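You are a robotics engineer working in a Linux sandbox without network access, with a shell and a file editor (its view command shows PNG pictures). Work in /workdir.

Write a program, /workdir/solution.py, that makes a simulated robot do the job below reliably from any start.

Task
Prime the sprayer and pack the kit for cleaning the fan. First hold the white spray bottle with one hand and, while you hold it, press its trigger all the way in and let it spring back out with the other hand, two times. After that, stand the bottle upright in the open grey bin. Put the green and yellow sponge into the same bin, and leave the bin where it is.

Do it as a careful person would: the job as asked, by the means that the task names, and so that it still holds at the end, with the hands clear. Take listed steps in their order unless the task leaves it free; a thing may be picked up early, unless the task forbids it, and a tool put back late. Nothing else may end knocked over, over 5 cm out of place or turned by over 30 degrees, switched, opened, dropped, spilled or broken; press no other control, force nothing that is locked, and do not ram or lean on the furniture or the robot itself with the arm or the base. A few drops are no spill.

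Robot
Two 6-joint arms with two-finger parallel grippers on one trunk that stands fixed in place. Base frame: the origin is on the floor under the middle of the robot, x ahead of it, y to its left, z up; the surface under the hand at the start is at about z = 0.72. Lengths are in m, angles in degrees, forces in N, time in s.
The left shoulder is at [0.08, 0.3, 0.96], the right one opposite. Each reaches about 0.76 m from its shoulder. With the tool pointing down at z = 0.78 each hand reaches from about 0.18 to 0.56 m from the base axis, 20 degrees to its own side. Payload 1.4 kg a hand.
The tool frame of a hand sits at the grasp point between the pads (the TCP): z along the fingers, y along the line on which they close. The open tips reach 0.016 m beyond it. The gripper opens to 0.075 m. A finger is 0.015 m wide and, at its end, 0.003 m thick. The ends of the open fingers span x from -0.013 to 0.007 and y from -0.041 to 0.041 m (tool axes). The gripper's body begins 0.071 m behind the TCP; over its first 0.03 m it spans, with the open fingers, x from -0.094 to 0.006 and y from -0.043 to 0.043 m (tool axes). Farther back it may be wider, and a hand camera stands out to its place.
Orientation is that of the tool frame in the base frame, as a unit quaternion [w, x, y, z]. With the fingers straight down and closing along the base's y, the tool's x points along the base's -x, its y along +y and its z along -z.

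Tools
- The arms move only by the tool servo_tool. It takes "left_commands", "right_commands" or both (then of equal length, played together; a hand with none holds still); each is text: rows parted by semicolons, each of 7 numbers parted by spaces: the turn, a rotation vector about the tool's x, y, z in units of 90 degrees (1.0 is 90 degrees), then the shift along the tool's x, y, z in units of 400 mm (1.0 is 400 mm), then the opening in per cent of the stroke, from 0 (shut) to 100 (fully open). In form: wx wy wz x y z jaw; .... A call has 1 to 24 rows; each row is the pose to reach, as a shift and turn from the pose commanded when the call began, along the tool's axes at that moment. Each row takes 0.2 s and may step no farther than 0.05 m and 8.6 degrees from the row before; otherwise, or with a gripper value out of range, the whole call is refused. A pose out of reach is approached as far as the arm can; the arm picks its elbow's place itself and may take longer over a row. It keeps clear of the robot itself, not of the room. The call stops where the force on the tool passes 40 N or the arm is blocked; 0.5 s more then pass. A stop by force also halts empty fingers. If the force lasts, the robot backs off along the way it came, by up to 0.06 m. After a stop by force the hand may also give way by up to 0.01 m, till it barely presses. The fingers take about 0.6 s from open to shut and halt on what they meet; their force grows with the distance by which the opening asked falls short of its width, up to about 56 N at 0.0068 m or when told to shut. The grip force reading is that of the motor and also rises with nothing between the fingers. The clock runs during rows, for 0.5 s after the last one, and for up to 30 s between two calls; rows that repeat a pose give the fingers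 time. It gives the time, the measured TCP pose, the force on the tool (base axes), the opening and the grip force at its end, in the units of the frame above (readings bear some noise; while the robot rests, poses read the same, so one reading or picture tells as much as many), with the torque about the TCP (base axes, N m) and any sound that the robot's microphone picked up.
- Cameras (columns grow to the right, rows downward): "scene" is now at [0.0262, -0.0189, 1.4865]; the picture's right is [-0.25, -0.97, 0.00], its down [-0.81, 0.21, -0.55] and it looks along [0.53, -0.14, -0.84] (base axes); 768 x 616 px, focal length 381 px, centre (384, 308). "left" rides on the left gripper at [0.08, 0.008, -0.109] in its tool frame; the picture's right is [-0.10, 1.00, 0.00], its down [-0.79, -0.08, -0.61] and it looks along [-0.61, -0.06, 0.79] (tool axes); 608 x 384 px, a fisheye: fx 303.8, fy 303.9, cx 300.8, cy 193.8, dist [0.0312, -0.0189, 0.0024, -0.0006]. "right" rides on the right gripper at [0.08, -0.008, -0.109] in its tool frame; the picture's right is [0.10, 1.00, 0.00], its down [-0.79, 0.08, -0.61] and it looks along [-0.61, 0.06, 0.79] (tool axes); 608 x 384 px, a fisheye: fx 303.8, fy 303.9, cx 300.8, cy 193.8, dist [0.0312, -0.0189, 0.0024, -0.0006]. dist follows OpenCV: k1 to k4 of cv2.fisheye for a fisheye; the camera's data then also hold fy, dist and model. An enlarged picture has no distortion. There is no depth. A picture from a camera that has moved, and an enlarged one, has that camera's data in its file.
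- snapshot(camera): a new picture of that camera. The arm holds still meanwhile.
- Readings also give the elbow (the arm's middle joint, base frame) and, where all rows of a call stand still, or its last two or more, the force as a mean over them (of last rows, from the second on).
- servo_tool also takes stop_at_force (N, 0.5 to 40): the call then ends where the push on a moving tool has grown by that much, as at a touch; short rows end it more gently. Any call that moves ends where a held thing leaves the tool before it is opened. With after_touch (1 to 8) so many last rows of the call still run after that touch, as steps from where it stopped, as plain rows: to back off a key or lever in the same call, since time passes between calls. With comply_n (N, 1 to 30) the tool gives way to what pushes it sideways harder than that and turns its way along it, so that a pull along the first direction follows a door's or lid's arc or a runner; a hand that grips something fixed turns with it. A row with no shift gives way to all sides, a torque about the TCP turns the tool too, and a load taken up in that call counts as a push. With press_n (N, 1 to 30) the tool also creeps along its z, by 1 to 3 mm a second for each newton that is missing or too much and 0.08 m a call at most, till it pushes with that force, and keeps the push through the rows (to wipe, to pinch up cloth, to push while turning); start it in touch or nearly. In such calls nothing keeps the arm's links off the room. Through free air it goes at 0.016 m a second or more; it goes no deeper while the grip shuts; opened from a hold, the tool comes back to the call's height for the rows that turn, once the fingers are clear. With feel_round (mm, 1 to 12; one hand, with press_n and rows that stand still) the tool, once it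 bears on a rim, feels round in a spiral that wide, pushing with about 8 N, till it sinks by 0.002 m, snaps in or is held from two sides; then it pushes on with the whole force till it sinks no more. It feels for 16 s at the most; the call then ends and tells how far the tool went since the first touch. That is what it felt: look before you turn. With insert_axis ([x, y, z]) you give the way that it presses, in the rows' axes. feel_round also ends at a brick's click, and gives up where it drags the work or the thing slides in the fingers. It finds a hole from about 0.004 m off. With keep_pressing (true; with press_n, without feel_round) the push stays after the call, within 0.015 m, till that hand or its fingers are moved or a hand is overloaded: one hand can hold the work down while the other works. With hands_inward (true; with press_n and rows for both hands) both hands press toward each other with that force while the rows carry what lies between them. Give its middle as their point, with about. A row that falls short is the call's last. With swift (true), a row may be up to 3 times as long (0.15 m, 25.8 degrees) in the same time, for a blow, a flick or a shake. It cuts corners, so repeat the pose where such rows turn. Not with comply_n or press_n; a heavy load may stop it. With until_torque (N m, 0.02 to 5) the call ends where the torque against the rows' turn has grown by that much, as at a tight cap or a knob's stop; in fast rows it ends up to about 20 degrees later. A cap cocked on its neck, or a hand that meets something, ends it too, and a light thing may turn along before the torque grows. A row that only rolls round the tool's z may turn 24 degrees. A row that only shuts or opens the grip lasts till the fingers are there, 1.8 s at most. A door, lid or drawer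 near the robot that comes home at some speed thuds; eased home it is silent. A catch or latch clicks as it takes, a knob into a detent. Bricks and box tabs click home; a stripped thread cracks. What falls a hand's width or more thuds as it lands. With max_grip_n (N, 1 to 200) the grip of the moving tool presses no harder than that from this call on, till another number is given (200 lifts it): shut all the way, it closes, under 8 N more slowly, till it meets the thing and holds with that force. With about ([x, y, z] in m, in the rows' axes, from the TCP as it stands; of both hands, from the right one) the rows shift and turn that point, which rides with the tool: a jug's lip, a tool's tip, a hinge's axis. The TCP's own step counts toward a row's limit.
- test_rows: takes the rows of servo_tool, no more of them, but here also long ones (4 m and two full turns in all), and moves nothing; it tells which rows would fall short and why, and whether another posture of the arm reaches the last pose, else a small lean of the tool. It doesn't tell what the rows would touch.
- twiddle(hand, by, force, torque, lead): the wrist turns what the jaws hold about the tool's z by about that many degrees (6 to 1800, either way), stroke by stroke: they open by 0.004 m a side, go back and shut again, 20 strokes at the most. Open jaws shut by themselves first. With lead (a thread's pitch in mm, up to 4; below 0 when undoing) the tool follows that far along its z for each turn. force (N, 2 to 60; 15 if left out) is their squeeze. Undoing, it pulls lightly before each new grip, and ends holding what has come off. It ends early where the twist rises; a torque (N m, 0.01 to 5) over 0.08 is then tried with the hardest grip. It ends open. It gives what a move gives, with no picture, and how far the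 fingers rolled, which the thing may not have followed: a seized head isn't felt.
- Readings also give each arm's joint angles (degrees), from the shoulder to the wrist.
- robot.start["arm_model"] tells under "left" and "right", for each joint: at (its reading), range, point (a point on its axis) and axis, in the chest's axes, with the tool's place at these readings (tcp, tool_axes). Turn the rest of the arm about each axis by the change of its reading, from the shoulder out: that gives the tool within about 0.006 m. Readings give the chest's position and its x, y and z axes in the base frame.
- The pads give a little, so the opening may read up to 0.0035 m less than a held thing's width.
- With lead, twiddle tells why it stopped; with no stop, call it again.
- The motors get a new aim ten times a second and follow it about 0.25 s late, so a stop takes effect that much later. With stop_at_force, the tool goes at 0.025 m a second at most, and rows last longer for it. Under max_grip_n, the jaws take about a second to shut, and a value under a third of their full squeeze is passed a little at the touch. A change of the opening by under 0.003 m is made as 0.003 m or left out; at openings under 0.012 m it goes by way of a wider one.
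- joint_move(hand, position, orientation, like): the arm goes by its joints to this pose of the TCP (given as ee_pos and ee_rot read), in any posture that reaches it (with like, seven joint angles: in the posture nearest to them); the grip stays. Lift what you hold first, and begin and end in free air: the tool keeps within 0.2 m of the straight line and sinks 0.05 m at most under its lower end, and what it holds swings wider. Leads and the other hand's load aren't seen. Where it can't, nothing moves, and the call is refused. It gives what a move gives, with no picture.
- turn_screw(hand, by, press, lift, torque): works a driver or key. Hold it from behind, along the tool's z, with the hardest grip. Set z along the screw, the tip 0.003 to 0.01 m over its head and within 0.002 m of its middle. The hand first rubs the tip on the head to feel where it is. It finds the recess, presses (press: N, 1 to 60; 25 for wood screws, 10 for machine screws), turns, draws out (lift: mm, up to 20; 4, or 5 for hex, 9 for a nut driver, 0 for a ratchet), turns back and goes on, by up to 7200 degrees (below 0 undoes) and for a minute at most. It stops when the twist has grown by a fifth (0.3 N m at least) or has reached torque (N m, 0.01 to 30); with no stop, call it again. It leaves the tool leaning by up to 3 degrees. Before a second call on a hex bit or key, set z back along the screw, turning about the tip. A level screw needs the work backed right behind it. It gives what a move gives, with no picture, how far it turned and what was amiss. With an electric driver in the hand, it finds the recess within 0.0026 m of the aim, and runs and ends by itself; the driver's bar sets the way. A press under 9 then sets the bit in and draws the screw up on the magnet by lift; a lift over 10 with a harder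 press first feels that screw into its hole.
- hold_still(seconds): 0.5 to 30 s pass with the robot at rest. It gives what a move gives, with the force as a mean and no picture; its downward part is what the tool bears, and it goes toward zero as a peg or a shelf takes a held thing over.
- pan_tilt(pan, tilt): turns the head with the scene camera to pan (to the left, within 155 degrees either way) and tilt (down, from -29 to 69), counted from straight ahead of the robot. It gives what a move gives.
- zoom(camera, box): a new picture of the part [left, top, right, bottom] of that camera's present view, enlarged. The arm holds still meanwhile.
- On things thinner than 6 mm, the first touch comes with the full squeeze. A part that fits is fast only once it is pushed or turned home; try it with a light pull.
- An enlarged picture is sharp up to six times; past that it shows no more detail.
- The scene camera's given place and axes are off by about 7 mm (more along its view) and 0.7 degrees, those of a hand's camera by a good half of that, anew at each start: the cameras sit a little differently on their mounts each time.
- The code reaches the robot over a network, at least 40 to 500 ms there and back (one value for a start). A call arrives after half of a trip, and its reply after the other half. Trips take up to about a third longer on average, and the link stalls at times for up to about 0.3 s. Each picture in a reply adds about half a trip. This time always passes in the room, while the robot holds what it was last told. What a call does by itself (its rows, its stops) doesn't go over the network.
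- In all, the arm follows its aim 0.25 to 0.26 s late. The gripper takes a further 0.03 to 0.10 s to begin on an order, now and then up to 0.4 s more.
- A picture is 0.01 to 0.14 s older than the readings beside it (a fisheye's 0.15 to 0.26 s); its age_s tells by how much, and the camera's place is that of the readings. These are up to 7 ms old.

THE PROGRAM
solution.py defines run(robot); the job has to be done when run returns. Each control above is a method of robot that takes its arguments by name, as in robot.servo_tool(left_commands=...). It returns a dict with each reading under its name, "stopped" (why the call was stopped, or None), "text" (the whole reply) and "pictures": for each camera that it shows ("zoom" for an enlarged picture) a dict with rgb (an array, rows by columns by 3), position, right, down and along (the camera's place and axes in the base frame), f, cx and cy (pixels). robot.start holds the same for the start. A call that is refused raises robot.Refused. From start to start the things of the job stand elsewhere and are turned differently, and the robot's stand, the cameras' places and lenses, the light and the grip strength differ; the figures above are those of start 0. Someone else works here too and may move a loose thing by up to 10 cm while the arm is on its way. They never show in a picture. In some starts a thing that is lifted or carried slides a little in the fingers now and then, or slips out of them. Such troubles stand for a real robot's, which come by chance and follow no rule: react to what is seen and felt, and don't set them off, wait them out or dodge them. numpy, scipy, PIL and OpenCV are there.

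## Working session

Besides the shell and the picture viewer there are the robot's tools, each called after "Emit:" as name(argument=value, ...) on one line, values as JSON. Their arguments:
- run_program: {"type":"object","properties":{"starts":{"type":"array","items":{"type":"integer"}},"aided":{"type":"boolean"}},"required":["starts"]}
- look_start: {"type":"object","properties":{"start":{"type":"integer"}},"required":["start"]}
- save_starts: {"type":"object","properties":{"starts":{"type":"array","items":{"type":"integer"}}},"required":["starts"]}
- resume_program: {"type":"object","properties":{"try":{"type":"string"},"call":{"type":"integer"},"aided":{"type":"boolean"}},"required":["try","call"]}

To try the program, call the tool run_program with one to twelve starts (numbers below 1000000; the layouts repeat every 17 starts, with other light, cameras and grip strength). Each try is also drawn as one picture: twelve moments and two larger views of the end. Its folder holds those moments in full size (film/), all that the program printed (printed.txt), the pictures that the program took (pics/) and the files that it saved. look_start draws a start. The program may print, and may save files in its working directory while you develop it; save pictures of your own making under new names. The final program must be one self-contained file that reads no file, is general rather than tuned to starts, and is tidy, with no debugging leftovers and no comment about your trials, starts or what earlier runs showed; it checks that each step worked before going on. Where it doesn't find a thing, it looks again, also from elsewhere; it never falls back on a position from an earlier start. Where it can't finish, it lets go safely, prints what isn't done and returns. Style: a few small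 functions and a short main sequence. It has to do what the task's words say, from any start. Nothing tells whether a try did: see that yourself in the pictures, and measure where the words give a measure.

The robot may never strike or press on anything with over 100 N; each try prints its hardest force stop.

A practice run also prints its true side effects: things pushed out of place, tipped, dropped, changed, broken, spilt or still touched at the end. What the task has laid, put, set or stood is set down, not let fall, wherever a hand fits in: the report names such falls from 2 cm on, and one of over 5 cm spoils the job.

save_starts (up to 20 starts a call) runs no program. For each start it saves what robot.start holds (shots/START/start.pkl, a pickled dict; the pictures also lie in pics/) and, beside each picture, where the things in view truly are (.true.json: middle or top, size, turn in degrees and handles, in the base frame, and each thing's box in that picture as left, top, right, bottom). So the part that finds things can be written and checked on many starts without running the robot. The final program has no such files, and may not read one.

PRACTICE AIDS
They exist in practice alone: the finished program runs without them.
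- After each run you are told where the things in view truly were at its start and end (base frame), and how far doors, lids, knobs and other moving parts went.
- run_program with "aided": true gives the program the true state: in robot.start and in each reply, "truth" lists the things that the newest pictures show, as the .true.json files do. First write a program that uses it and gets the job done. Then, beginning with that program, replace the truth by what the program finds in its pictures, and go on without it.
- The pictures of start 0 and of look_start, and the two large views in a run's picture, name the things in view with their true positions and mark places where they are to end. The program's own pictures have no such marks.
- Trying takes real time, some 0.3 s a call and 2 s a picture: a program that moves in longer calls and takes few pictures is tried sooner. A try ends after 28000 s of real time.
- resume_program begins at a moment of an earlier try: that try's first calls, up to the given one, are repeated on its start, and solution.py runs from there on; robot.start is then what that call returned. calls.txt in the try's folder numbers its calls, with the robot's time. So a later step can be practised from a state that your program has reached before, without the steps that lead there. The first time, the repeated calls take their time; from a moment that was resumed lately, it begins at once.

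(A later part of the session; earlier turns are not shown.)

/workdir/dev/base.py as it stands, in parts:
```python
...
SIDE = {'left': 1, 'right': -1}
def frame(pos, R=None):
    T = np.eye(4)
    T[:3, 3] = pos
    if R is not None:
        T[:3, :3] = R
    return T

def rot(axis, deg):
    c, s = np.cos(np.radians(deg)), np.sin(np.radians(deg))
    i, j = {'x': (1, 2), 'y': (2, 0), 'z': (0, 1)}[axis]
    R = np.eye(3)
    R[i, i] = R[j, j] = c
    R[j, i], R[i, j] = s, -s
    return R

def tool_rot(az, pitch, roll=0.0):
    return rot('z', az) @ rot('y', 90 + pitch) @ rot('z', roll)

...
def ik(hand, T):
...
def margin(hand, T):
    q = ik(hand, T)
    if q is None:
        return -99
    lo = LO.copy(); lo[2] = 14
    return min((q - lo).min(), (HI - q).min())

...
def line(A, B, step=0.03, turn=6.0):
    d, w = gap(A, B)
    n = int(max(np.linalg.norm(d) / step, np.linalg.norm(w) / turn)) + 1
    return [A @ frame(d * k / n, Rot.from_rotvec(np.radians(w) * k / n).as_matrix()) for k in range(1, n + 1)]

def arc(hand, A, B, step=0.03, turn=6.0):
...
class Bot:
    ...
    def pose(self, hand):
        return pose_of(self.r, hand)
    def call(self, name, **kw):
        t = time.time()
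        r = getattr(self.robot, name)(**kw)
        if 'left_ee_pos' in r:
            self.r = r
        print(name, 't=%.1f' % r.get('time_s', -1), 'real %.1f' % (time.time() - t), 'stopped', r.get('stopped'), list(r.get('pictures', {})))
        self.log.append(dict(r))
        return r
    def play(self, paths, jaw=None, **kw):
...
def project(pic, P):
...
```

```bash
cd /workdir; cat > dev/ex1.py <<'EOF'

def zoom_at(b, cam, pic, P, half):
    u, v = project(pic, P)
    return b.call('zoom', camera=cam, box=[int(u - half * 1.25), int(v - half), int(u + half * 1.25), int(v + half)])

def run(robot):
    b = Bot(robot)
    tr = {t['name']: t for t in robot.start['truth']}
    bot = np.array(tr['spray bottle']['centre'])
    paths = {}
    for h in SIDE:
        A = b.pose(h)
        B = frame(A[:3, 3] + [0, 0, 0.08], A[:3, :3])
        H = frame([0.33, 0.38 * SIDE[h], 1.07], tool_rot(15 * SIDE[h], 30))
        paths[h] = line(A, B) + arc(h, B, H)
    r = b.play(paths)
    r = b.call('pan_tilt', pan=np.degrees(np.arctan2(bot[1], bot[0])), tilt=54)
    pic = b.call('snapshot', camera='scene')['pictures']['scene']
    r = zoom_at(b, 'scene', pic, bot, 64)
    print(r['text'], {k: (v if k != 'rgb' else v.shape) for k, v in r['pictures']['zoom'].items()})
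    zoom_at(b, 'scene', pic, tr['parts bin']['centre'], 80)
    az = np.degrees(np.arctan2(bot[1] - 0.3, bot[0] - 0.06))
    for d, z, p in ((0.13, 0.99, 30), (0.13, 0.88, 30), (0.06, 0.92, 25)):
        T = frame(np.r_[bot[:2], z] - rot('z', az) @ [d, 0, 0], tool_rot(az, p))
        print(ik('left', T))
        r = b.play({'left': arc('left', b.pose('left'), T)})
        b.call('snapshot', camera='left')
    r = b.call('zoom', camera='left', box=[150, 84, 450, 384])
    print(r['text'], {k: (v if k != 'rgb' else v.shape) for k, v in r['pictures']['zoom'].items()})
    zoom_at(b, 'scene', pic, b.pose('left')[:3, 3], 110)
    pickle.dump(b.log, open('log.pkl', 'wb'))
EOF
cat dev/base.py dev/ex1.py > solution.py
```

```text
(no output)
```

Emit:
run_program(starts=[3], aided=true)

```text
start 3: the program ran to its end; ended at 12 s after 13 calls; force stops 0; side effects: none; picture: runs/003_start3/film.png
truly, at the start (base frame, m): spray bottle middle [0.57, 0.006, 0.855], turned -83.0 degrees; spray bottle trigger middle [0.565, 0.043, 0.945], turned to -0.0 degrees (shut 0.0, open 20.0); parts bin middle [0.549, -0.34, 0.784], turned -90.0 degrees; sponge middle [0.471, -0.113, 0.736]; speed knob middle [0.726, -0.05, 0.737], turned -50.0 degrees
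truly, at the end (base frame, m): spray bottle middle [0.57, 0.006, 0.855], turned -83.0 degrees; spray bottle trigger middle [0.565, 0.043, 0.945], turned to -0.0 degrees (shut 0.0, open 20.0); parts bin middle [0.549, -0.34, 0.784], turned -90.0 degrees; sponge middle [0.471, -0.113, 0.736]; plate screw middle [0.724, 0.04, 0.722], turned 133.0 degrees; plate screw middle [0.735, 0.059, 0.722], turned -32.0 degrees; pivot bolt middle [0.733, -0.011, 0.725], turned -93.0 degrees; plate screw middle [0.74, 0.047, 0.722], turned 88.0 degrees; speed knob middle [0.726, -0.05, 0.737], turned -50.0 degrees; plate screw middle [0.745, 0.055, 0.722], turned 75.0 degrees; plate screw middle [0.745, 0.064, 0.722], turned 67.0 degrees; pivot nut middle [0.75, 0.021, 0.723], turned -70.0 degrees; plate screw middle [0.749, 0.076, 0.722], turned 18.0 degrees; front guard middle [0.943, 0.029, 0.93], turned 18.0 degrees; fan rotor middle [0.965, 0.028, 0.899], turned to 0.0 degrees (shut 0.0, open 360.0)
truly, parts that move: spray bottle trigger turns from 0 (shut) to 20 (open) degrees: -0 at the start, -0 to -0 on the way, -0 at the end; fan rotor turns from 0 (shut) to 360 (open) degrees: 0 at the start, 0 to 0 on the way, 0 at the end
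servo_tool t=3.5 real 1.1 stopped None []
    left at [0.3311 0.3794 1.0711] err [-0.0014 -0.0009  0.0002] [0.2 0.3 0.1] F [1.3, -0.9, 3.9] w 0.075 0.0
    right at [ 0.3312 -0.3793  1.0715] err [-0.0018  0.001   0.0001] [-0.2  0.3 -0.1] F [2.0, 0.7, 4.9] w 0.075 0.1
pan_tilt t=4.8 real 0.3 stopped None []
snapshot t=-1.0 real 0.6 stopped None ['scene']
zoom t=-1.0 real 0.6 stopped None ['zoom']
4.80 times; it has an f, cx and cy of its own {'position': array([0.0319, 0.0008, 1.4902]), 'right': array([ 0.0106, -0.9999,  0.    ]), 'down': array([-0.8092, -0.0085, -0.5874]), 'along': array([ 0.5874,  0.0062, -0.8093]), 'f': 1685.6, 'cx': 384.0, 'cy': 437.6, 'age_s': 0.035, 'rgb': (616, 768, 3)}
zoom t=-1.0 real 0.5 stopped None ['zoom']
[-29.9622   2.5801 118.5919  -1.172   -0.      -0.    ]
servo_tool t=8.7 real 1.2 stopped None []
    left at [0.4544 0.0751 0.9861] err [ 0.0057  0.0021 -0.0021] [-0.1  0.3  0. ] F [-2.2, 0.6, -0.2] w 0.075 0.1
snapshot t=-1.0 real 0.8 stopped None ['left']
[-29.9622  15.7596 132.1911 -27.9507  -0.      -0.    ]
servo_tool t=10.2 real 0.5 stopped None []
    left at [0.4645 0.0677 0.8886] err [-0.0113  0.0008  0.0024] [-0.1 -1.1  0.1] F [2.5, 0.7, 0.9] w 0.075 0.0
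snapshot t=-1.0 real 0.7 stopped None ['left']
[-29.9622  22.5555 115.5685 -23.124   -0.      -0.    ]
servo_tool t=11.4 real 0.4 stopped None []
    left at [0.5149 0.0371 0.9174] err [ 0.0037 -0.0006 -0.0019] [0.  0.3 0.1] F [-6.1, 3.4, 1.3] w 0.075 0.1
snapshot t=-1.0 real 0.6 stopped None ['left']
zoom t=-1.0 real 0.7 stopped None ['zoom']
1.61 times; it has an f, cx and cy of its own {'position': array([0.4031, 0.1103, 0.8917]), 'right': array([0.5353, 0.8399, 0.0896]), 'down': array([-0.2263,  0.0404,  0.9732]), 'along': array([ 0.8138, -0.5413,  0.2118]), 'f': 489.2, 'cx': 305.8, 'cy': 211.0, 'age_s': 0.242, 'rgb': (608, 608, 3)}
zoom t=-1.0 real 0.6 stopped None ['zoom']
```

```bash
cd /workdir; ls runs/003_start3 runs/003_start3/*/; cat runs/003_start3/calls.txt | cut -c1-200; cat > dev/mont.py <<'EOF'
import sys
from PIL import Image
def mont(files, out, cols=2, scale=1.0, flip=False):
    ims=[Image.open(f).convert('RGB') for f in files]
    ims=[i.resize((int(i.width*scale),int(i.height*scale)),Image.LANCZOS) for i in ims]
    w=max(i.width for i in ims); h=max(i.height for i in ims)
    im=Image.new('RGB',(w*cols,h*((len(ims)+cols-1)//cols)))
    for j,i in enumerate(ims): im.paste(i,((j%cols)*w,(j//cols)*h))
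    im.save(out)
if __name__=='__main__':
    mont(sys.argv[4:], sys.argv[1], int(sys.argv[2]), float(sys.argv[3]))
EOF
python3 dev/mont.py tmp/a.png 2 1 $(ls runs/003_start3/pics/*{scene,zoom}*.png | grep -v 000_ | head -8)
```

```text
runs/003_start3:
calls.txt
film
film.png
log.pkl
pics
printed.txt
solution.py

runs/003_start3/film/:
00_0s.png
01_0s.png
02_5s.png
03_5s.png
04_5s.png
05_5s.png
06_10s.png
07_10s.png
08_10s.png
09_10s.png
10_12s.png
11_12s.png

runs/003_start3/pics/:
000_left.json
000_left.png
000_right.json
000_right.png
000_scene.json
000_scene.png
003_scene.json
003_scene.png
004_zoom.json
004_zoom.png
005_zoom.json
005_zoom.png
007_left.json
007_left.png
010_left.json
010_left.png
012_left.json
012_left.png
013_zoom.json
013_zoom.png
014_zoom.json
014_zoom.png
1 3.5 s servo_tool
2 4.8 s pan_tilt
3 4.8 s snapshot
4 4.9 s zoom
5 5.0 s zoom
6 8.7 s servo_tool
7 8.7 s snapshot
8 10.2 s servo_tool
9 10.2 s snapshot
10 11.4 s servo_tool
11 11.5 s snapshot
12 11.6 s zoom
13 11.7 s zoom
```

View /workdir/tmp/a.png

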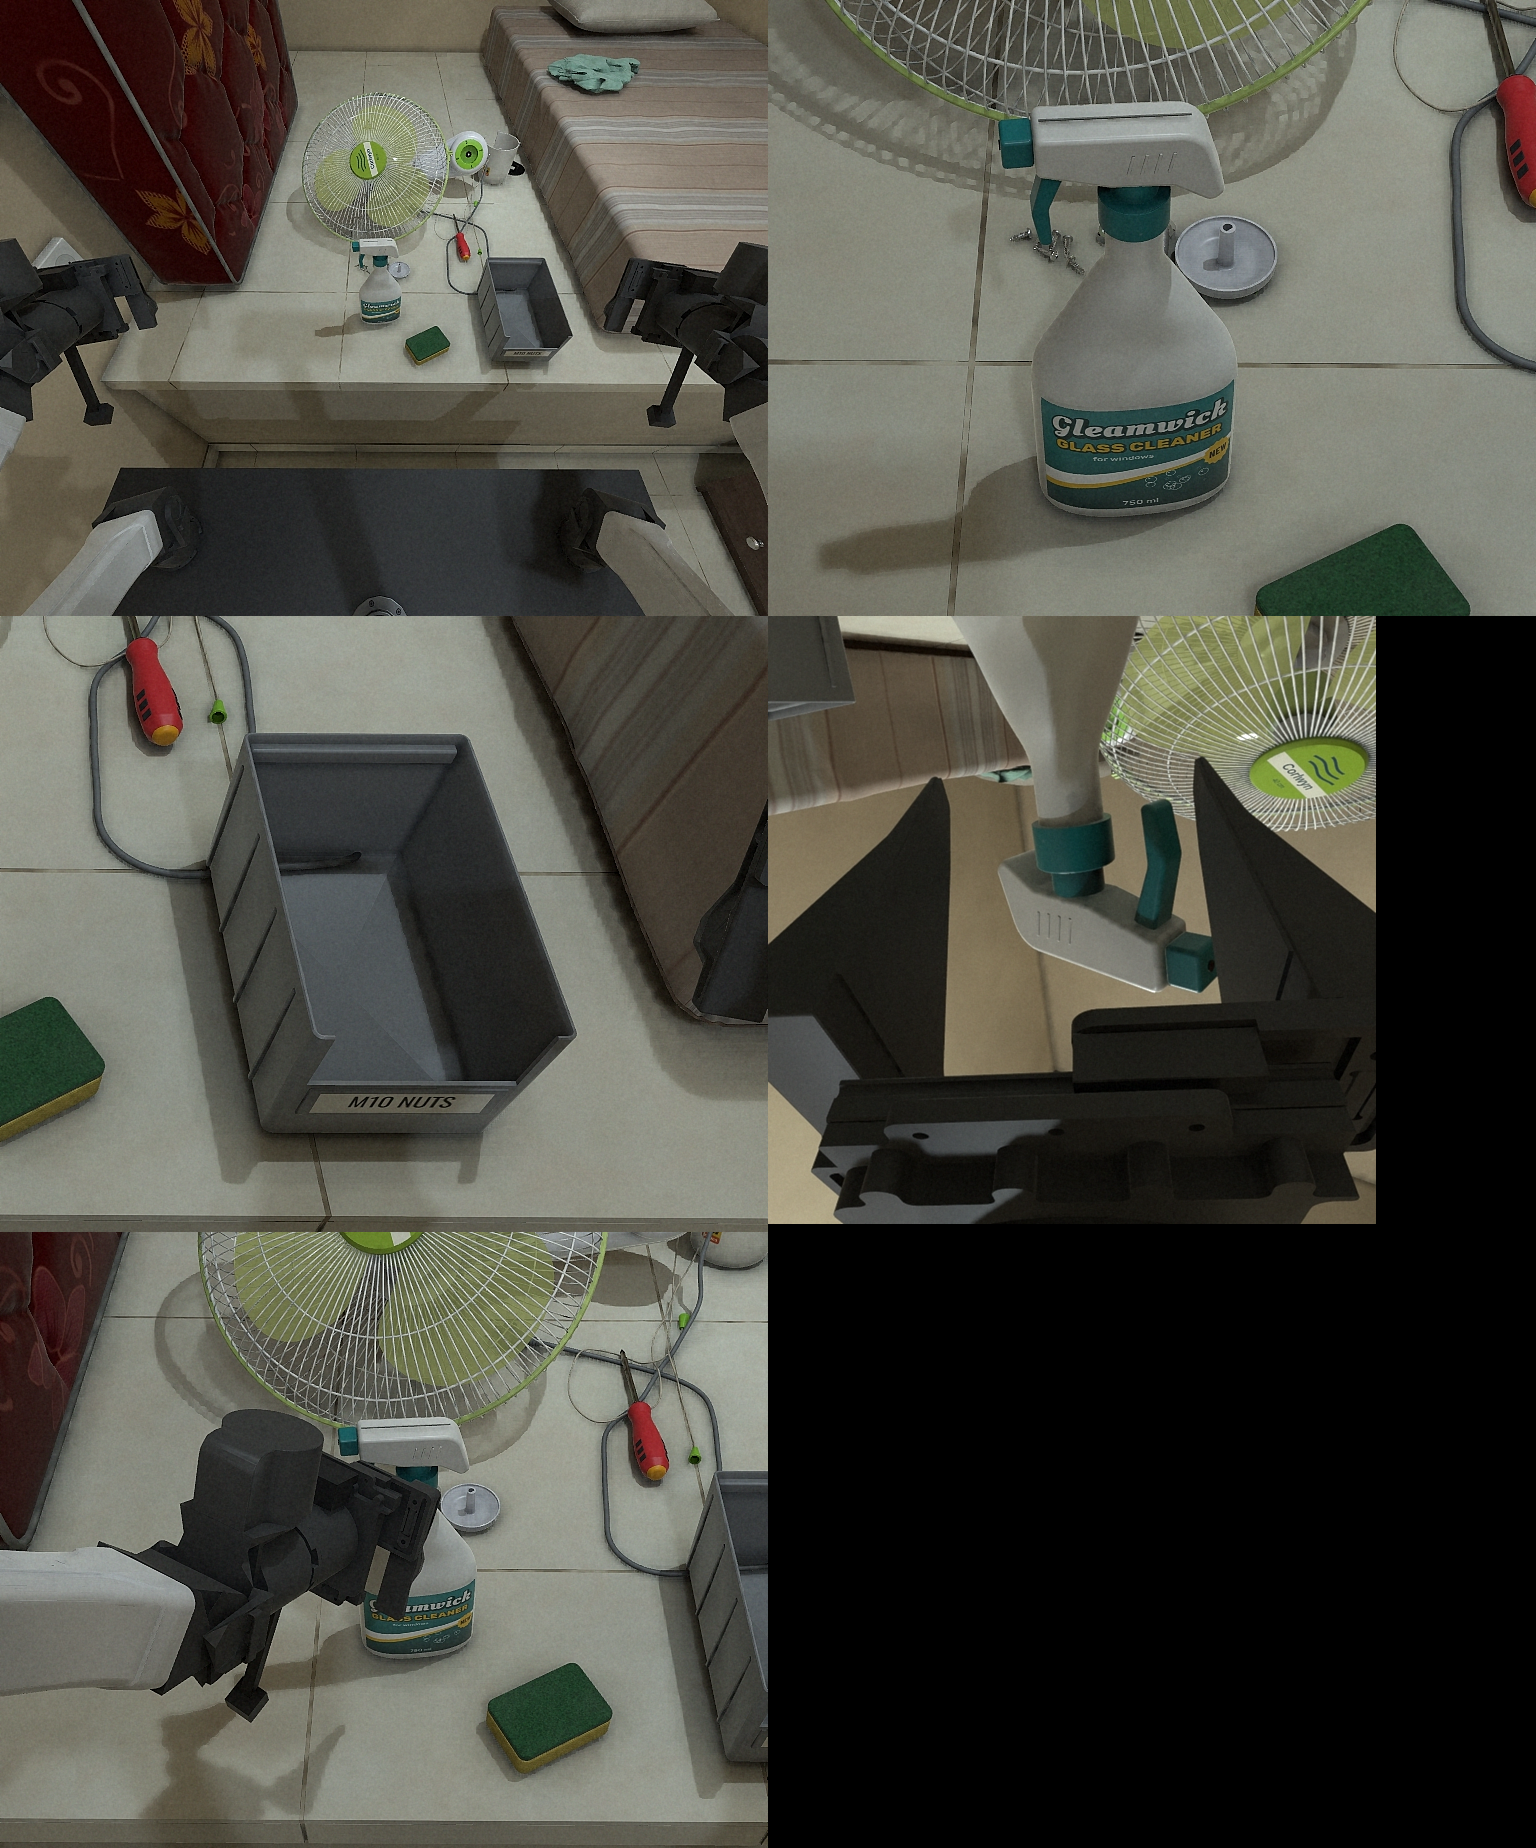

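```bash
cd /workdir; python3 dev/mont.py tmp/a.png 2 1 runs/003_start3/pics/0{07,10,12}_left.png; ls -la runs/003_start3; python3 -c "
import pickle
L=pickle.load(open('runs/003_start3/log.pkl','rb'))
print(L[2].keys(), L[2]['text']); print(L[6].keys(), L[6]['truth'])"
```

```text
total 9716
drwxr-xr-x 4 agent agent    4096 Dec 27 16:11 .
drwxr-xr-x 4 agent agent    4096 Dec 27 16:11 ..
-rw-r--r-- 1 agent agent     223 Jan  1  1970 calls.txt
drwxr-xr-x 2 agent agent    4096 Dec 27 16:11 film
-rw-r--r-- 1 agent agent  995033 Jan  1  1970 film.png
-rw-r--r-- 1 agent agent 8918427 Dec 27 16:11 log.pkl
drwxr-xr-x 2 agent agent    4096 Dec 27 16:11 pics
-rw-r--r-- 1 agent agent    1903 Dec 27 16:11 printed.txt
-rw-r--r-- 1 agent agent    6840 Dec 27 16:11 solution.py
dict_keys(['stopped', 'text', 'taken', 'truth', 'pictures']) taken
dict_keys(['stopped', 'text', 'taken', 'truth', 'pictures']) [{'name': 'spray bottle', 'centre': [0.57, 0.006, 0.855], 'size': [0.111, 0.058, 0.27], 'yaw': -83.0, 'tilt': 0, 'foot_top_z': [0.72, 0.99]}, {'name': 'spray bottle trigger', 'centre': [0.565, 0.043, 0.945], 'handles': [[0.564, 0.05, 0.94]], 'moves': 'turns', 'axis': [-0.99, -0.13, 0.0], 'pivot': [0.566, 0.039, 0.968], 'now': -0.0, 'shut_open': [0.0, 20.0]}, {'name': 'parts bin', 'centre': [0.549, -0.34, 0.784], 'size': [0.15, 0.235, 0.125], 'yaw': -90.0, 'tilt': 1, 'foot_top_z': [0.72, 0.849], 'handles': [[0.434, -0.34, 0.785]]}, {'name': 'sponge', 'centre': [0.471, -0.113, 0.736], 'corners': [[0.519, -0.138, 0.737], [0.476, -0.059, 0.749], [0.423, -0.088, 0.737], [0.466, -0.167, 0.723]], 'top_z': 0.752}, {'name': 'pivot bolt', 'centre': [0.733, -0.011, 0.725], 'size': [0.015, 0.013, 0.046], 'yaw': -93.0, 'tilt': 94, 'foot_top_z': [0.717, 0.733]}, {'name': 'speed knob', 'centre': [0.726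, -0.05, 0.737], 'size': [0.062, 0.062, 0.035], 'yaw': -50.0, 'tilt': 180, 'foot_top_z': [0.72, 0.755], 'handles': [[0.726, -0.05, 0.727]]}, {'name': 'pivot nut', 'centre': [0.75, 0.021, 0.723], 'size': [0.015, 0.013, 0.006], 'yaw': -70.0, 'tilt': 0, 'foot_top_z': [0.72, 0.726]}]
```

View /workdir/tmp/a.png

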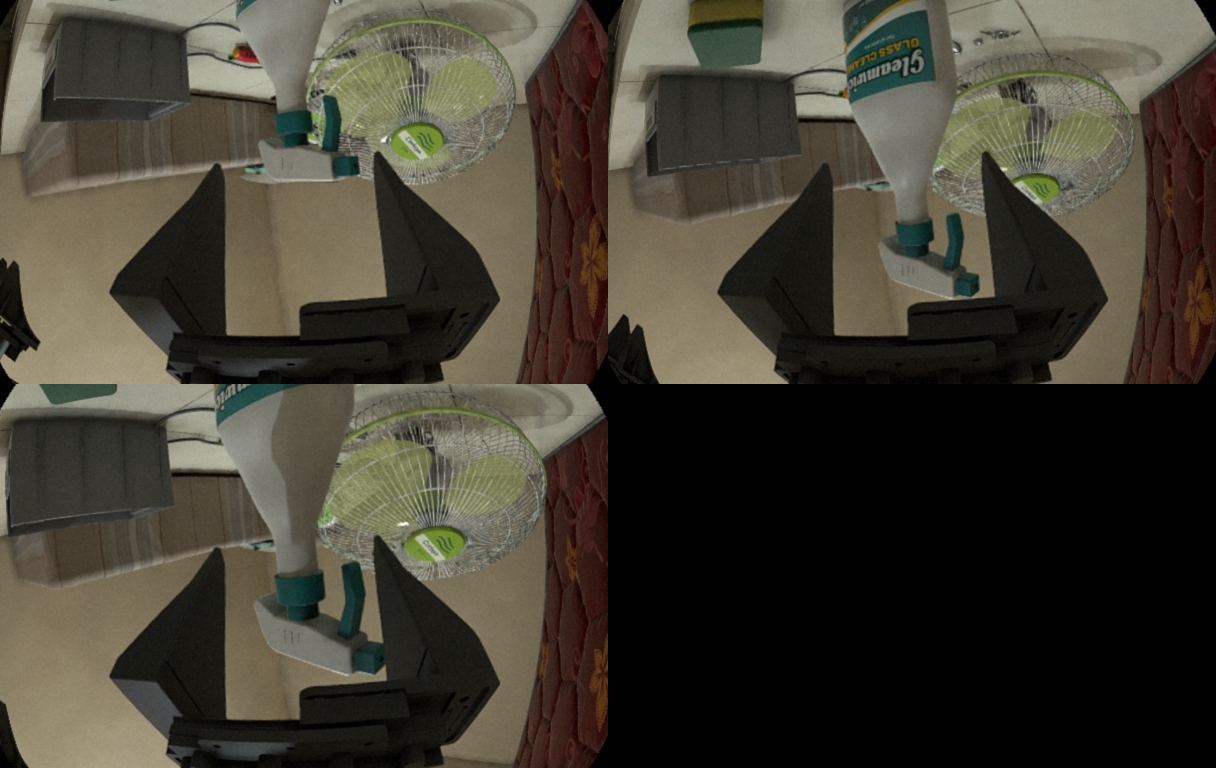

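```bash
cd /workdir; cat > dev/ex2.py <<'EOF'

def zoom_at(b, cam, pic, P, half):
    u, v = project(pic, P)
    return b.call('zoom', camera=cam, box=[int(u - half * 1.25), int(v - half), int(u + half * 1.25), int(v + half)])

def go_home(b):
    paths = {}
    for h in SIDE:
        A = b.pose(h)
        p = A[:3, 3]
        B = frame([p[0], p[1], 0.96], A[:3, :3])
        C = frame([p[0], p[1], 1.06], tool_rot(0, 60))
        D = frame([p[0], p[1], 1.12], tool_rot(0, 40))
        H = frame([0.24, 0.48 * SIDE[h], 1.10], tool_rot(45 * SIDE[h], 30))
        print([round(margin(h, T)) for T in (B, C, D, H)])
        paths[h] = line(A, B, 0.015) + line(B, C) + line(C, D) + arc(h, D, H)
    b.play(paths)

def run(robot):
    b = Bot(robot)
    tr = {t['name']: t for t in robot.start['truth']}
    bot = np.array(tr['spray bottle']['centre'])
    go_home(b)
    r = b.call('pan_tilt', pan=5, tilt=56)
    pic = b.call('snapshot', camera='scene')['pictures']['scene']
    zoom_at(b, 'scene', pic, bot + [0, 0, 0.02], 75)
    zoom_at(b, 'scene', pic, tr['parts bin']['centre'], 85)
    zoom_at(b, 'scene', pic, tr['sponge']['centre'], 52)
    for r in b.log:
        for p in r.get('pictures', {}).values():
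            p['rgb'] = np.asarray(p['rgb'])
    pickle.dump(b.log, open('log.pkl', 'wb'))
EOF
sed -i 's/^        print(name, .t=/        if r.get("stopped"): print(name, '"'"'t=/' dev/base.py; cat dev/base.py dev/ex2.py > solution.py; grep -n "stopped" dev/base.py
```

```text
109:        if r.get("stopped"): print(name, 't=%.1f' % r.get('time_s', -1), 'real %.1f' % (time.time() - t), 'stopped', r.get('stopped'), list(r.get('pictures', {})))
125:            if r['stopped']:
```

Emit:
run_program(starts=[2,6,9,13], aided=true)

```text
start 2: the program ran to its end; ended at 11 s after 7 calls; force stops 0; side effects: none; picture: runs/004_start2/film.png
truly, at the start (base frame, m): spray bottle middle [0.37, 0.361, 0.855], turned 100.0 degrees; spray bottle trigger middle [0.377, 0.324, 0.945], turned to -0.0 degrees (shut 0.0, open 20.0); parts bin middle [0.399, -0.14, 0.784], turned -90.0 degrees; sponge middle [0.31, 0.106, 0.736]; pivot nut middle [0.6, 0.221, 0.723], turned -70.0 degrees; pivot bolt middle [0.583, 0.189, 0.725], turned -93.0 degrees; speed knob middle [0.576, 0.15, 0.737], turned -50.0 degrees; swing cord toggle middle [0.661, -0.1, 0.725], turned -98.0 degrees; cross-head screwdriver middle [0.725, -0.044, 0.733], turned 93.0 degrees; mains cord middle [0.7, -0.079, 0.732]; front guard middle [0.793, 0.229, 0.93], turned 18.0 degrees; fan rotor middle [0.815, 0.228, 0.899], turned to 0.0 degrees (shut 0.0, open 360.0)
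truly, at the end (base frame, m): spray bottle middle [0.37, 0.361, 0.855], turned 100.0 degrees; spray bottle trigger middle [0.377, 0.324, 0.945], turned to -0.0 degrees (shut 0.0, open 20.0); parts bin middle [0.399, -0.14, 0.784], turned -90.0 degrees; sponge middle [0.31, 0.106, 0.736]
truly, parts that move: spray bottle trigger turns from 0 (shut) to 20 (open) degrees: -0 at the start, -0 to -0 on the way, -0 at the end; fan rotor turns from 0 (shut) to 360 (open) degrees: 0 at the start, 0 to 0 on the way, 0 at the end
[12, 27, 40, 45]
[12, 25, 38, 45]
    left at [0.2416 0.4786 1.0997] err [ 0.0002 -0.0021  0.0003] [0.6 0.4 0.1] F [0.9, 0.7, 1.5] w 0.075 0.0
    right at [ 0.2389 -0.4807  1.1014] err [-0.0011 -0.0013 -0.0009] [ 0.4 -0.   0.3] F [1.3, 0.6, -1.2] w 0.075 0.1

start 6: the program ran to its end; ended at 9 s after 7 calls; force stops 0; side effects: none; picture: runs/004_start6/film.png
truly, at the start (base frame, m): spray bottle middle [0.323, 0.23, 0.855], turned 14.0 degrees; spray bottle trigger middle [0.287, 0.221, 0.945], turned to -0.0 degrees (shut 0.0, open 20.0); parts bin middle [0.449, -0.24, 0.784], turned -90.0 degrees; sponge middle [0.459, 0.088, 0.736]; pivot nut middle [0.65, 0.121, 0.723], turned -70.0 degrees; pivot bolt middle [0.633, 0.089, 0.725], turned -93.0 degrees; swing cord toggle middle [0.711, -0.2, 0.725], turned -98.0 degrees; speed knob middle [0.626, 0.05, 0.737], turned -50.0 degrees; cross-head screwdriver middle [0.775, -0.144, 0.733], turned 93.0 degrees; mains cord middle [0.75, -0.179, 0.732]
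truly, at the end (base frame, m): spray bottle middle [0.323, 0.23, 0.855], turned 14.0 degrees; spray bottle trigger middle [0.287, 0.221, 0.945], turned to -0.0 degrees (shut 0.0, open 20.0); parts bin middle [0.449, -0.24, 0.784], turned -90.0 degrees; sponge middle [0.459, 0.088, 0.736]
truly, parts that move: spray bottle trigger turns from 0 (shut) to 20 (open) degrees: -0 at the start, -0 to -0 on the way, -0 at the end
[12, 27, 40, 45]
[12, 27, 40, 45]
    left at [0.2403 0.4793 1.1013] err [-0.001  -0.0007 -0.0009] [0.3 0.1 0.2] F [-0.4, 1.2, 3.6] w 0.075 0.0
    right at [ 0.2408 -0.4794  1.1005] err [-0.0005  0.001  -0.0001] [-0.1  0.4 -0.1] F [0.3, 0.0, 0.8] w 0.075 0.0

start 9: the program ran to its end; ended at 6 s after 7 calls; force stops 0; side effects: none; picture: runs/004_start9/film.png
truly, at the start (base frame, m): spray bottle middle [0.382, 0.317, 0.855], turned -71.0 degrees; spray bottle trigger middle [0.37, 0.352, 0.945], turned to -0.0 degrees (shut 0.0, open 20.0); parts bin middle [0.449, -0.14, 0.784], turned -90.0 degrees; sponge middle [0.37, 0.018, 0.736]; pivot nut middle [0.65, 0.221, 0.723], turned -70.0 degrees; pivot bolt middle [0.633, 0.189, 0.725], turned -93.0 degrees; speed knob middle [0.626, 0.15, 0.737], turned -50.0 degrees; front guard middle [0.843, 0.229, 0.93], turned 18.0 degrees; fan rotor middle [0.865, 0.228, 0.899], turned to 0.0 degrees (shut 0.0, open 360.0); cross-head screwdriver middle [0.775, -0.044, 0.733], turned 93.0 degrees
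truly, at the end (base frame, m): spray bottle middle [0.382, 0.317, 0.855], turned -71.0 degrees; spray bottle trigger middle [0.37, 0.352, 0.945], turned to -0.0 degrees (shut 0.0, open 20.0); parts bin middle [0.449, -0.14, 0.784], turned -90.0 degrees; sponge middle [0.37, 0.018, 0.736]; pivot nut middle [0.65, 0.221, 0.723], turned -70.0 degrees; pivot bolt middle [0.633, 0.189, 0.725], turned -93.0 degrees; speed knob middle [0.626, 0.15, 0.737], turned -50.0 degrees; front guard middle [0.843, 0.229, 0.93], turned 18.0 degrees; fan rotor middle [0.865, 0.228, 0.899], turned to 0.0 degrees (shut 0.0, open 360.0)
truly, parts that move: spray bottle trigger turns from 0 (shut) to 20 (open) degrees: -0 at the start, -0 to -0 on the way, -0 at the end; fan rotor turns from 0 (shut) to 360 (open) degrees: 0 at the start, 0 to 0 on the way, 0 at the end
[-99, 22, 42, 45]
[18, 23, 32, 45]
    left at [0.4503 0.3548 0.9594] err [ 0.0917 -0.2372  0.1224] [12.4 50.4 39.3] F [8.0, -0.1, 1.7] w 0.0749 0.2
    right at [ 0.3081 -0.3006  0.9415] err [0.1766 0.175  0.0111] [-23.6  56.5 -40.5] F [0.6, 0.4, -1.7] w 0.0749 0.1

start 13: the program ran to its end; ended at 8 s after 7 calls; force stops 0; side effects: none; picture: runs/004_start13/film.png
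truly, at the start (base frame, m): spray bottle middle [0.412, 0.256, 0.855], turned 132.0 degrees; spray bottle trigger middle [0.436, 0.229, 0.945], turned to -0.0 degrees (shut 0.0, open 20.0); parts bin middle [0.449, -0.29, 0.784], turned -90.0 degrees; sponge middle [0.334, -0.118, 0.736]; pivot nut middle [0.65, 0.071, 0.723], turned -70.0 degrees; pivot bolt middle [0.633, 0.039, 0.725], turned -93.0 degrees; speed knob middle [0.626, 0.0, 0.737], turned -50.0 degrees; swing cord toggle middle [0.711, -0.25, 0.725], turned -98.0 degrees; cross-head screwdriver middle [0.775, -0.194, 0.733], turned 93.0 degrees; mains cord middle [0.75, -0.229, 0.732]; front guard middle [0.843, 0.079, 0.93], turned 18.0 degrees; fan rotor middle [0.865, 0.078, 0.899], turned to 0.0 degrees (shut 0.0, open 360.0)
truly, at the end (base frame, m): spray bottle middle [0.412, 0.256, 0.855], turned 132.0 degrees; spray bottle trigger middle [0.436, 0.229, 0.945], turned to -0.0 degrees (shut 0.0, open 20.0); parts bin middle [0.449, -0.29, 0.784], turned -90.0 degrees; sponge middle [0.334, -0.118, 0.736]; swing cord toggle middle [0.711, -0.25, 0.725], turned -98.0 degrees; cross-head screwdriver middle [0.775, -0.194, 0.733], turned 93.0 degrees; mains cord middle [0.75, -0.229, 0.732]
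truly, parts that move: spray bottle trigger turns from 0 (shut) to 20 (open) degrees: -0 at the start, -0 to -0 on the way, -0 at the end; fan rotor turns from 0 (shut) to 360 (open) degrees: 0 at the start, 0 to 0 on the way, 0 at the end
[-99, 22, 42, 45]
[12, 27, 40, 45]
    left at [0.4242 0.3815 0.9804] err [ 0.0733 -0.1999  0.1123] [ 6.4 48.  38.2] F [9.8, 0.3, 3.4] w 0.0749 0.1
    right at [ 0.3921 -0.3218  0.9638] err [0.1201 0.2194 0.0644] [-19.3  54.4 -40.4] F [3.7, 0.3, 1.4] w 0.0749 0.0
```

```bash
cd /workdir; python3 -c "
import pickle
L=pickle.load(open('runs/004_start9/log.pkl','rb'))
for k in (0,1): print({a:b for a,b in L[k].items() if a not in ('text','truth') and 'right' not in a and 'chest' not in a}); print(L[k]['text'][:300])
"
python3 - <<'EOF'
import re
s=open('/workdir/dev/ex2.py').read()
a=s.index('def go_home'); b=s.index('def run')
s=s[:a]+'''def go_home(b):
    paths = {}
    for h in SIDE:
        A = b.pose(h)
        x, y, z0 = A[:3, 3]
        path, pitch = [A], 90
        for z in np.arange(z0 + 0.015, 1.12, 0.015):
            while margin(h, frame([x, y, z], tool_rot(0, pitch))) < 8:
                pitch -= 1
            path += line(path[-1], frame([x, y, z], tool_rot(0, pitch)))
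        H = frame([0.24, 0.48 * SIDE[h], 1.10], tool_rot(45 * SIDE[h], 30))
        paths[h] = path[1:] + arc(h, path[-1], H)
    b.play(paths)

'''+s[b:]
open('/workdir/dev/ex2.py','w').write(s)
EOF
cat dev/base.py dev/ex2.py > solution.py
python3 -c "
from solution import *
for x in (0.305,0.398,0.497):
    pitch=90; o=[]
    for z in np.arange(0.88,1.12,0.02):
        while margin('left', frame([x,0.3,z],tool_rot(0,pitch)))<8: pitch-=1
        o.append((round(float(z),2),pitch))
    print(x,o)
"
```

```text
{'stopped': None, 'time_s': 1.5, 'left_ee_pos': [0.4962, 0.2999, 0.9319], 'left_ee_rot': [0.007, 0.002, 1.0, -0.002], 'left_wrist_force': [0.4, -0.1, 0.5], 'left_wrist_torque': [-0.01, 0.02, 0.01], 'left_width': 0.0749, 'left_grasp_force': 0.0, 'left_joint angles': [-0.1, 52.8, 0.0, 38.8, 87.6, 89.7, -0.3], 'left_elbow': [0.29, 0.3, 1.1199], 'left hand out of reach, approached as far as the arm can': 'row 4 (row 4: joint 4 at its end (1 is at the shoulder); short by 0.014 m and 0.0 degrees)', "left joints allow a turn about the tool's z of": [120.0, -120.0], 'head pan, tilt': [12.8, 67.0], 'pictures': {}}
time_s: 1.5
left_ee_pos: [0.4962, 0.2999, 0.9319]
left_ee_rot: [0.007, 0.002, 1.0, -0.002]
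left_wrist_force: [0.4, -0.1, 0.5]
left_wrist_torque: [-0.01, 0.02, 0.01]
left_width: 0.0749
left_grasp_force: 0.0
left_joint angles: [-0.1, 52.8, 0.0, 38.8, 87.6, 89.7, -0.3]
left_elbow: [0.29, 0.3, 1.1199]
l
{'stopped': None, 'time_s': 3.0, 'left_ee_pos': [0.4503, 0.3548, 0.9594], 'left_ee_rot': [0.028, -0.052, 0.994, 0.091], 'left_wrist_force': [8.0, -0.1, 1.7], 'left_wrist_torque': [-0.08, 0.06, -0.05], 'left_width': 0.0749, 'left_grasp_force': 0.2, 'left_joint angles': [-3.8, 35.1, 0.0, 63.4, 78.1, 100.5, 1.9], 'left_elbow': [0.2311, 0.311, 1.176], "left joints allow a turn about the tool's z of": [120.0, -120.0], 'head pan, tilt': [12.8, 67.0], 'pictures': {}}
time_s: 3.0
left_ee_pos: [0.4503, 0.3548, 0.9594]
left_ee_rot: [0.028, -0.052, 0.994, 0.091]
left_wrist_force: [8.0, -0.1, 1.7]
left_wrist_torque: [-0.08, 0.06, -0.05]
left_width: 0.0749
left_grasp_force: 0.2
left_joint angles: [-3.8, 35.1, 0.0, 63.4, 78.1, 100.5, 1.9]
left_elbow: [0.2311, 0.311, 1.
0.305 [(0.88, 90), (0.9, 90), (0.92, 90), (0.94, 90), (0.96, 90), (0.98, 90), (1.0, 89), (1.02, 84), (1.04, 79), (1.06, 74), (1.08, 70), (1.1, 65), (1.12, 61)]
0.398 [(0.88, 90), (0.9, 90), (0.92, 90), (0.94, 90), (0.96, 90), (0.98, 89), (1.0, 85), (1.02, 81), (1.04, 77), (1.06, 74), (1.08, 70), (1.1, 66), (1.12, 62)]
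0.497 [(0.88, 90), (0.9, 89), (0.92, 87), (0.94, 84), (0.96, 82), (0.98, 79), (1.0, 76), (1.02, 73), (1.04, 70), (1.06, 67), (1.08, 63), (1.1, 60), (1.12, 57)]
```

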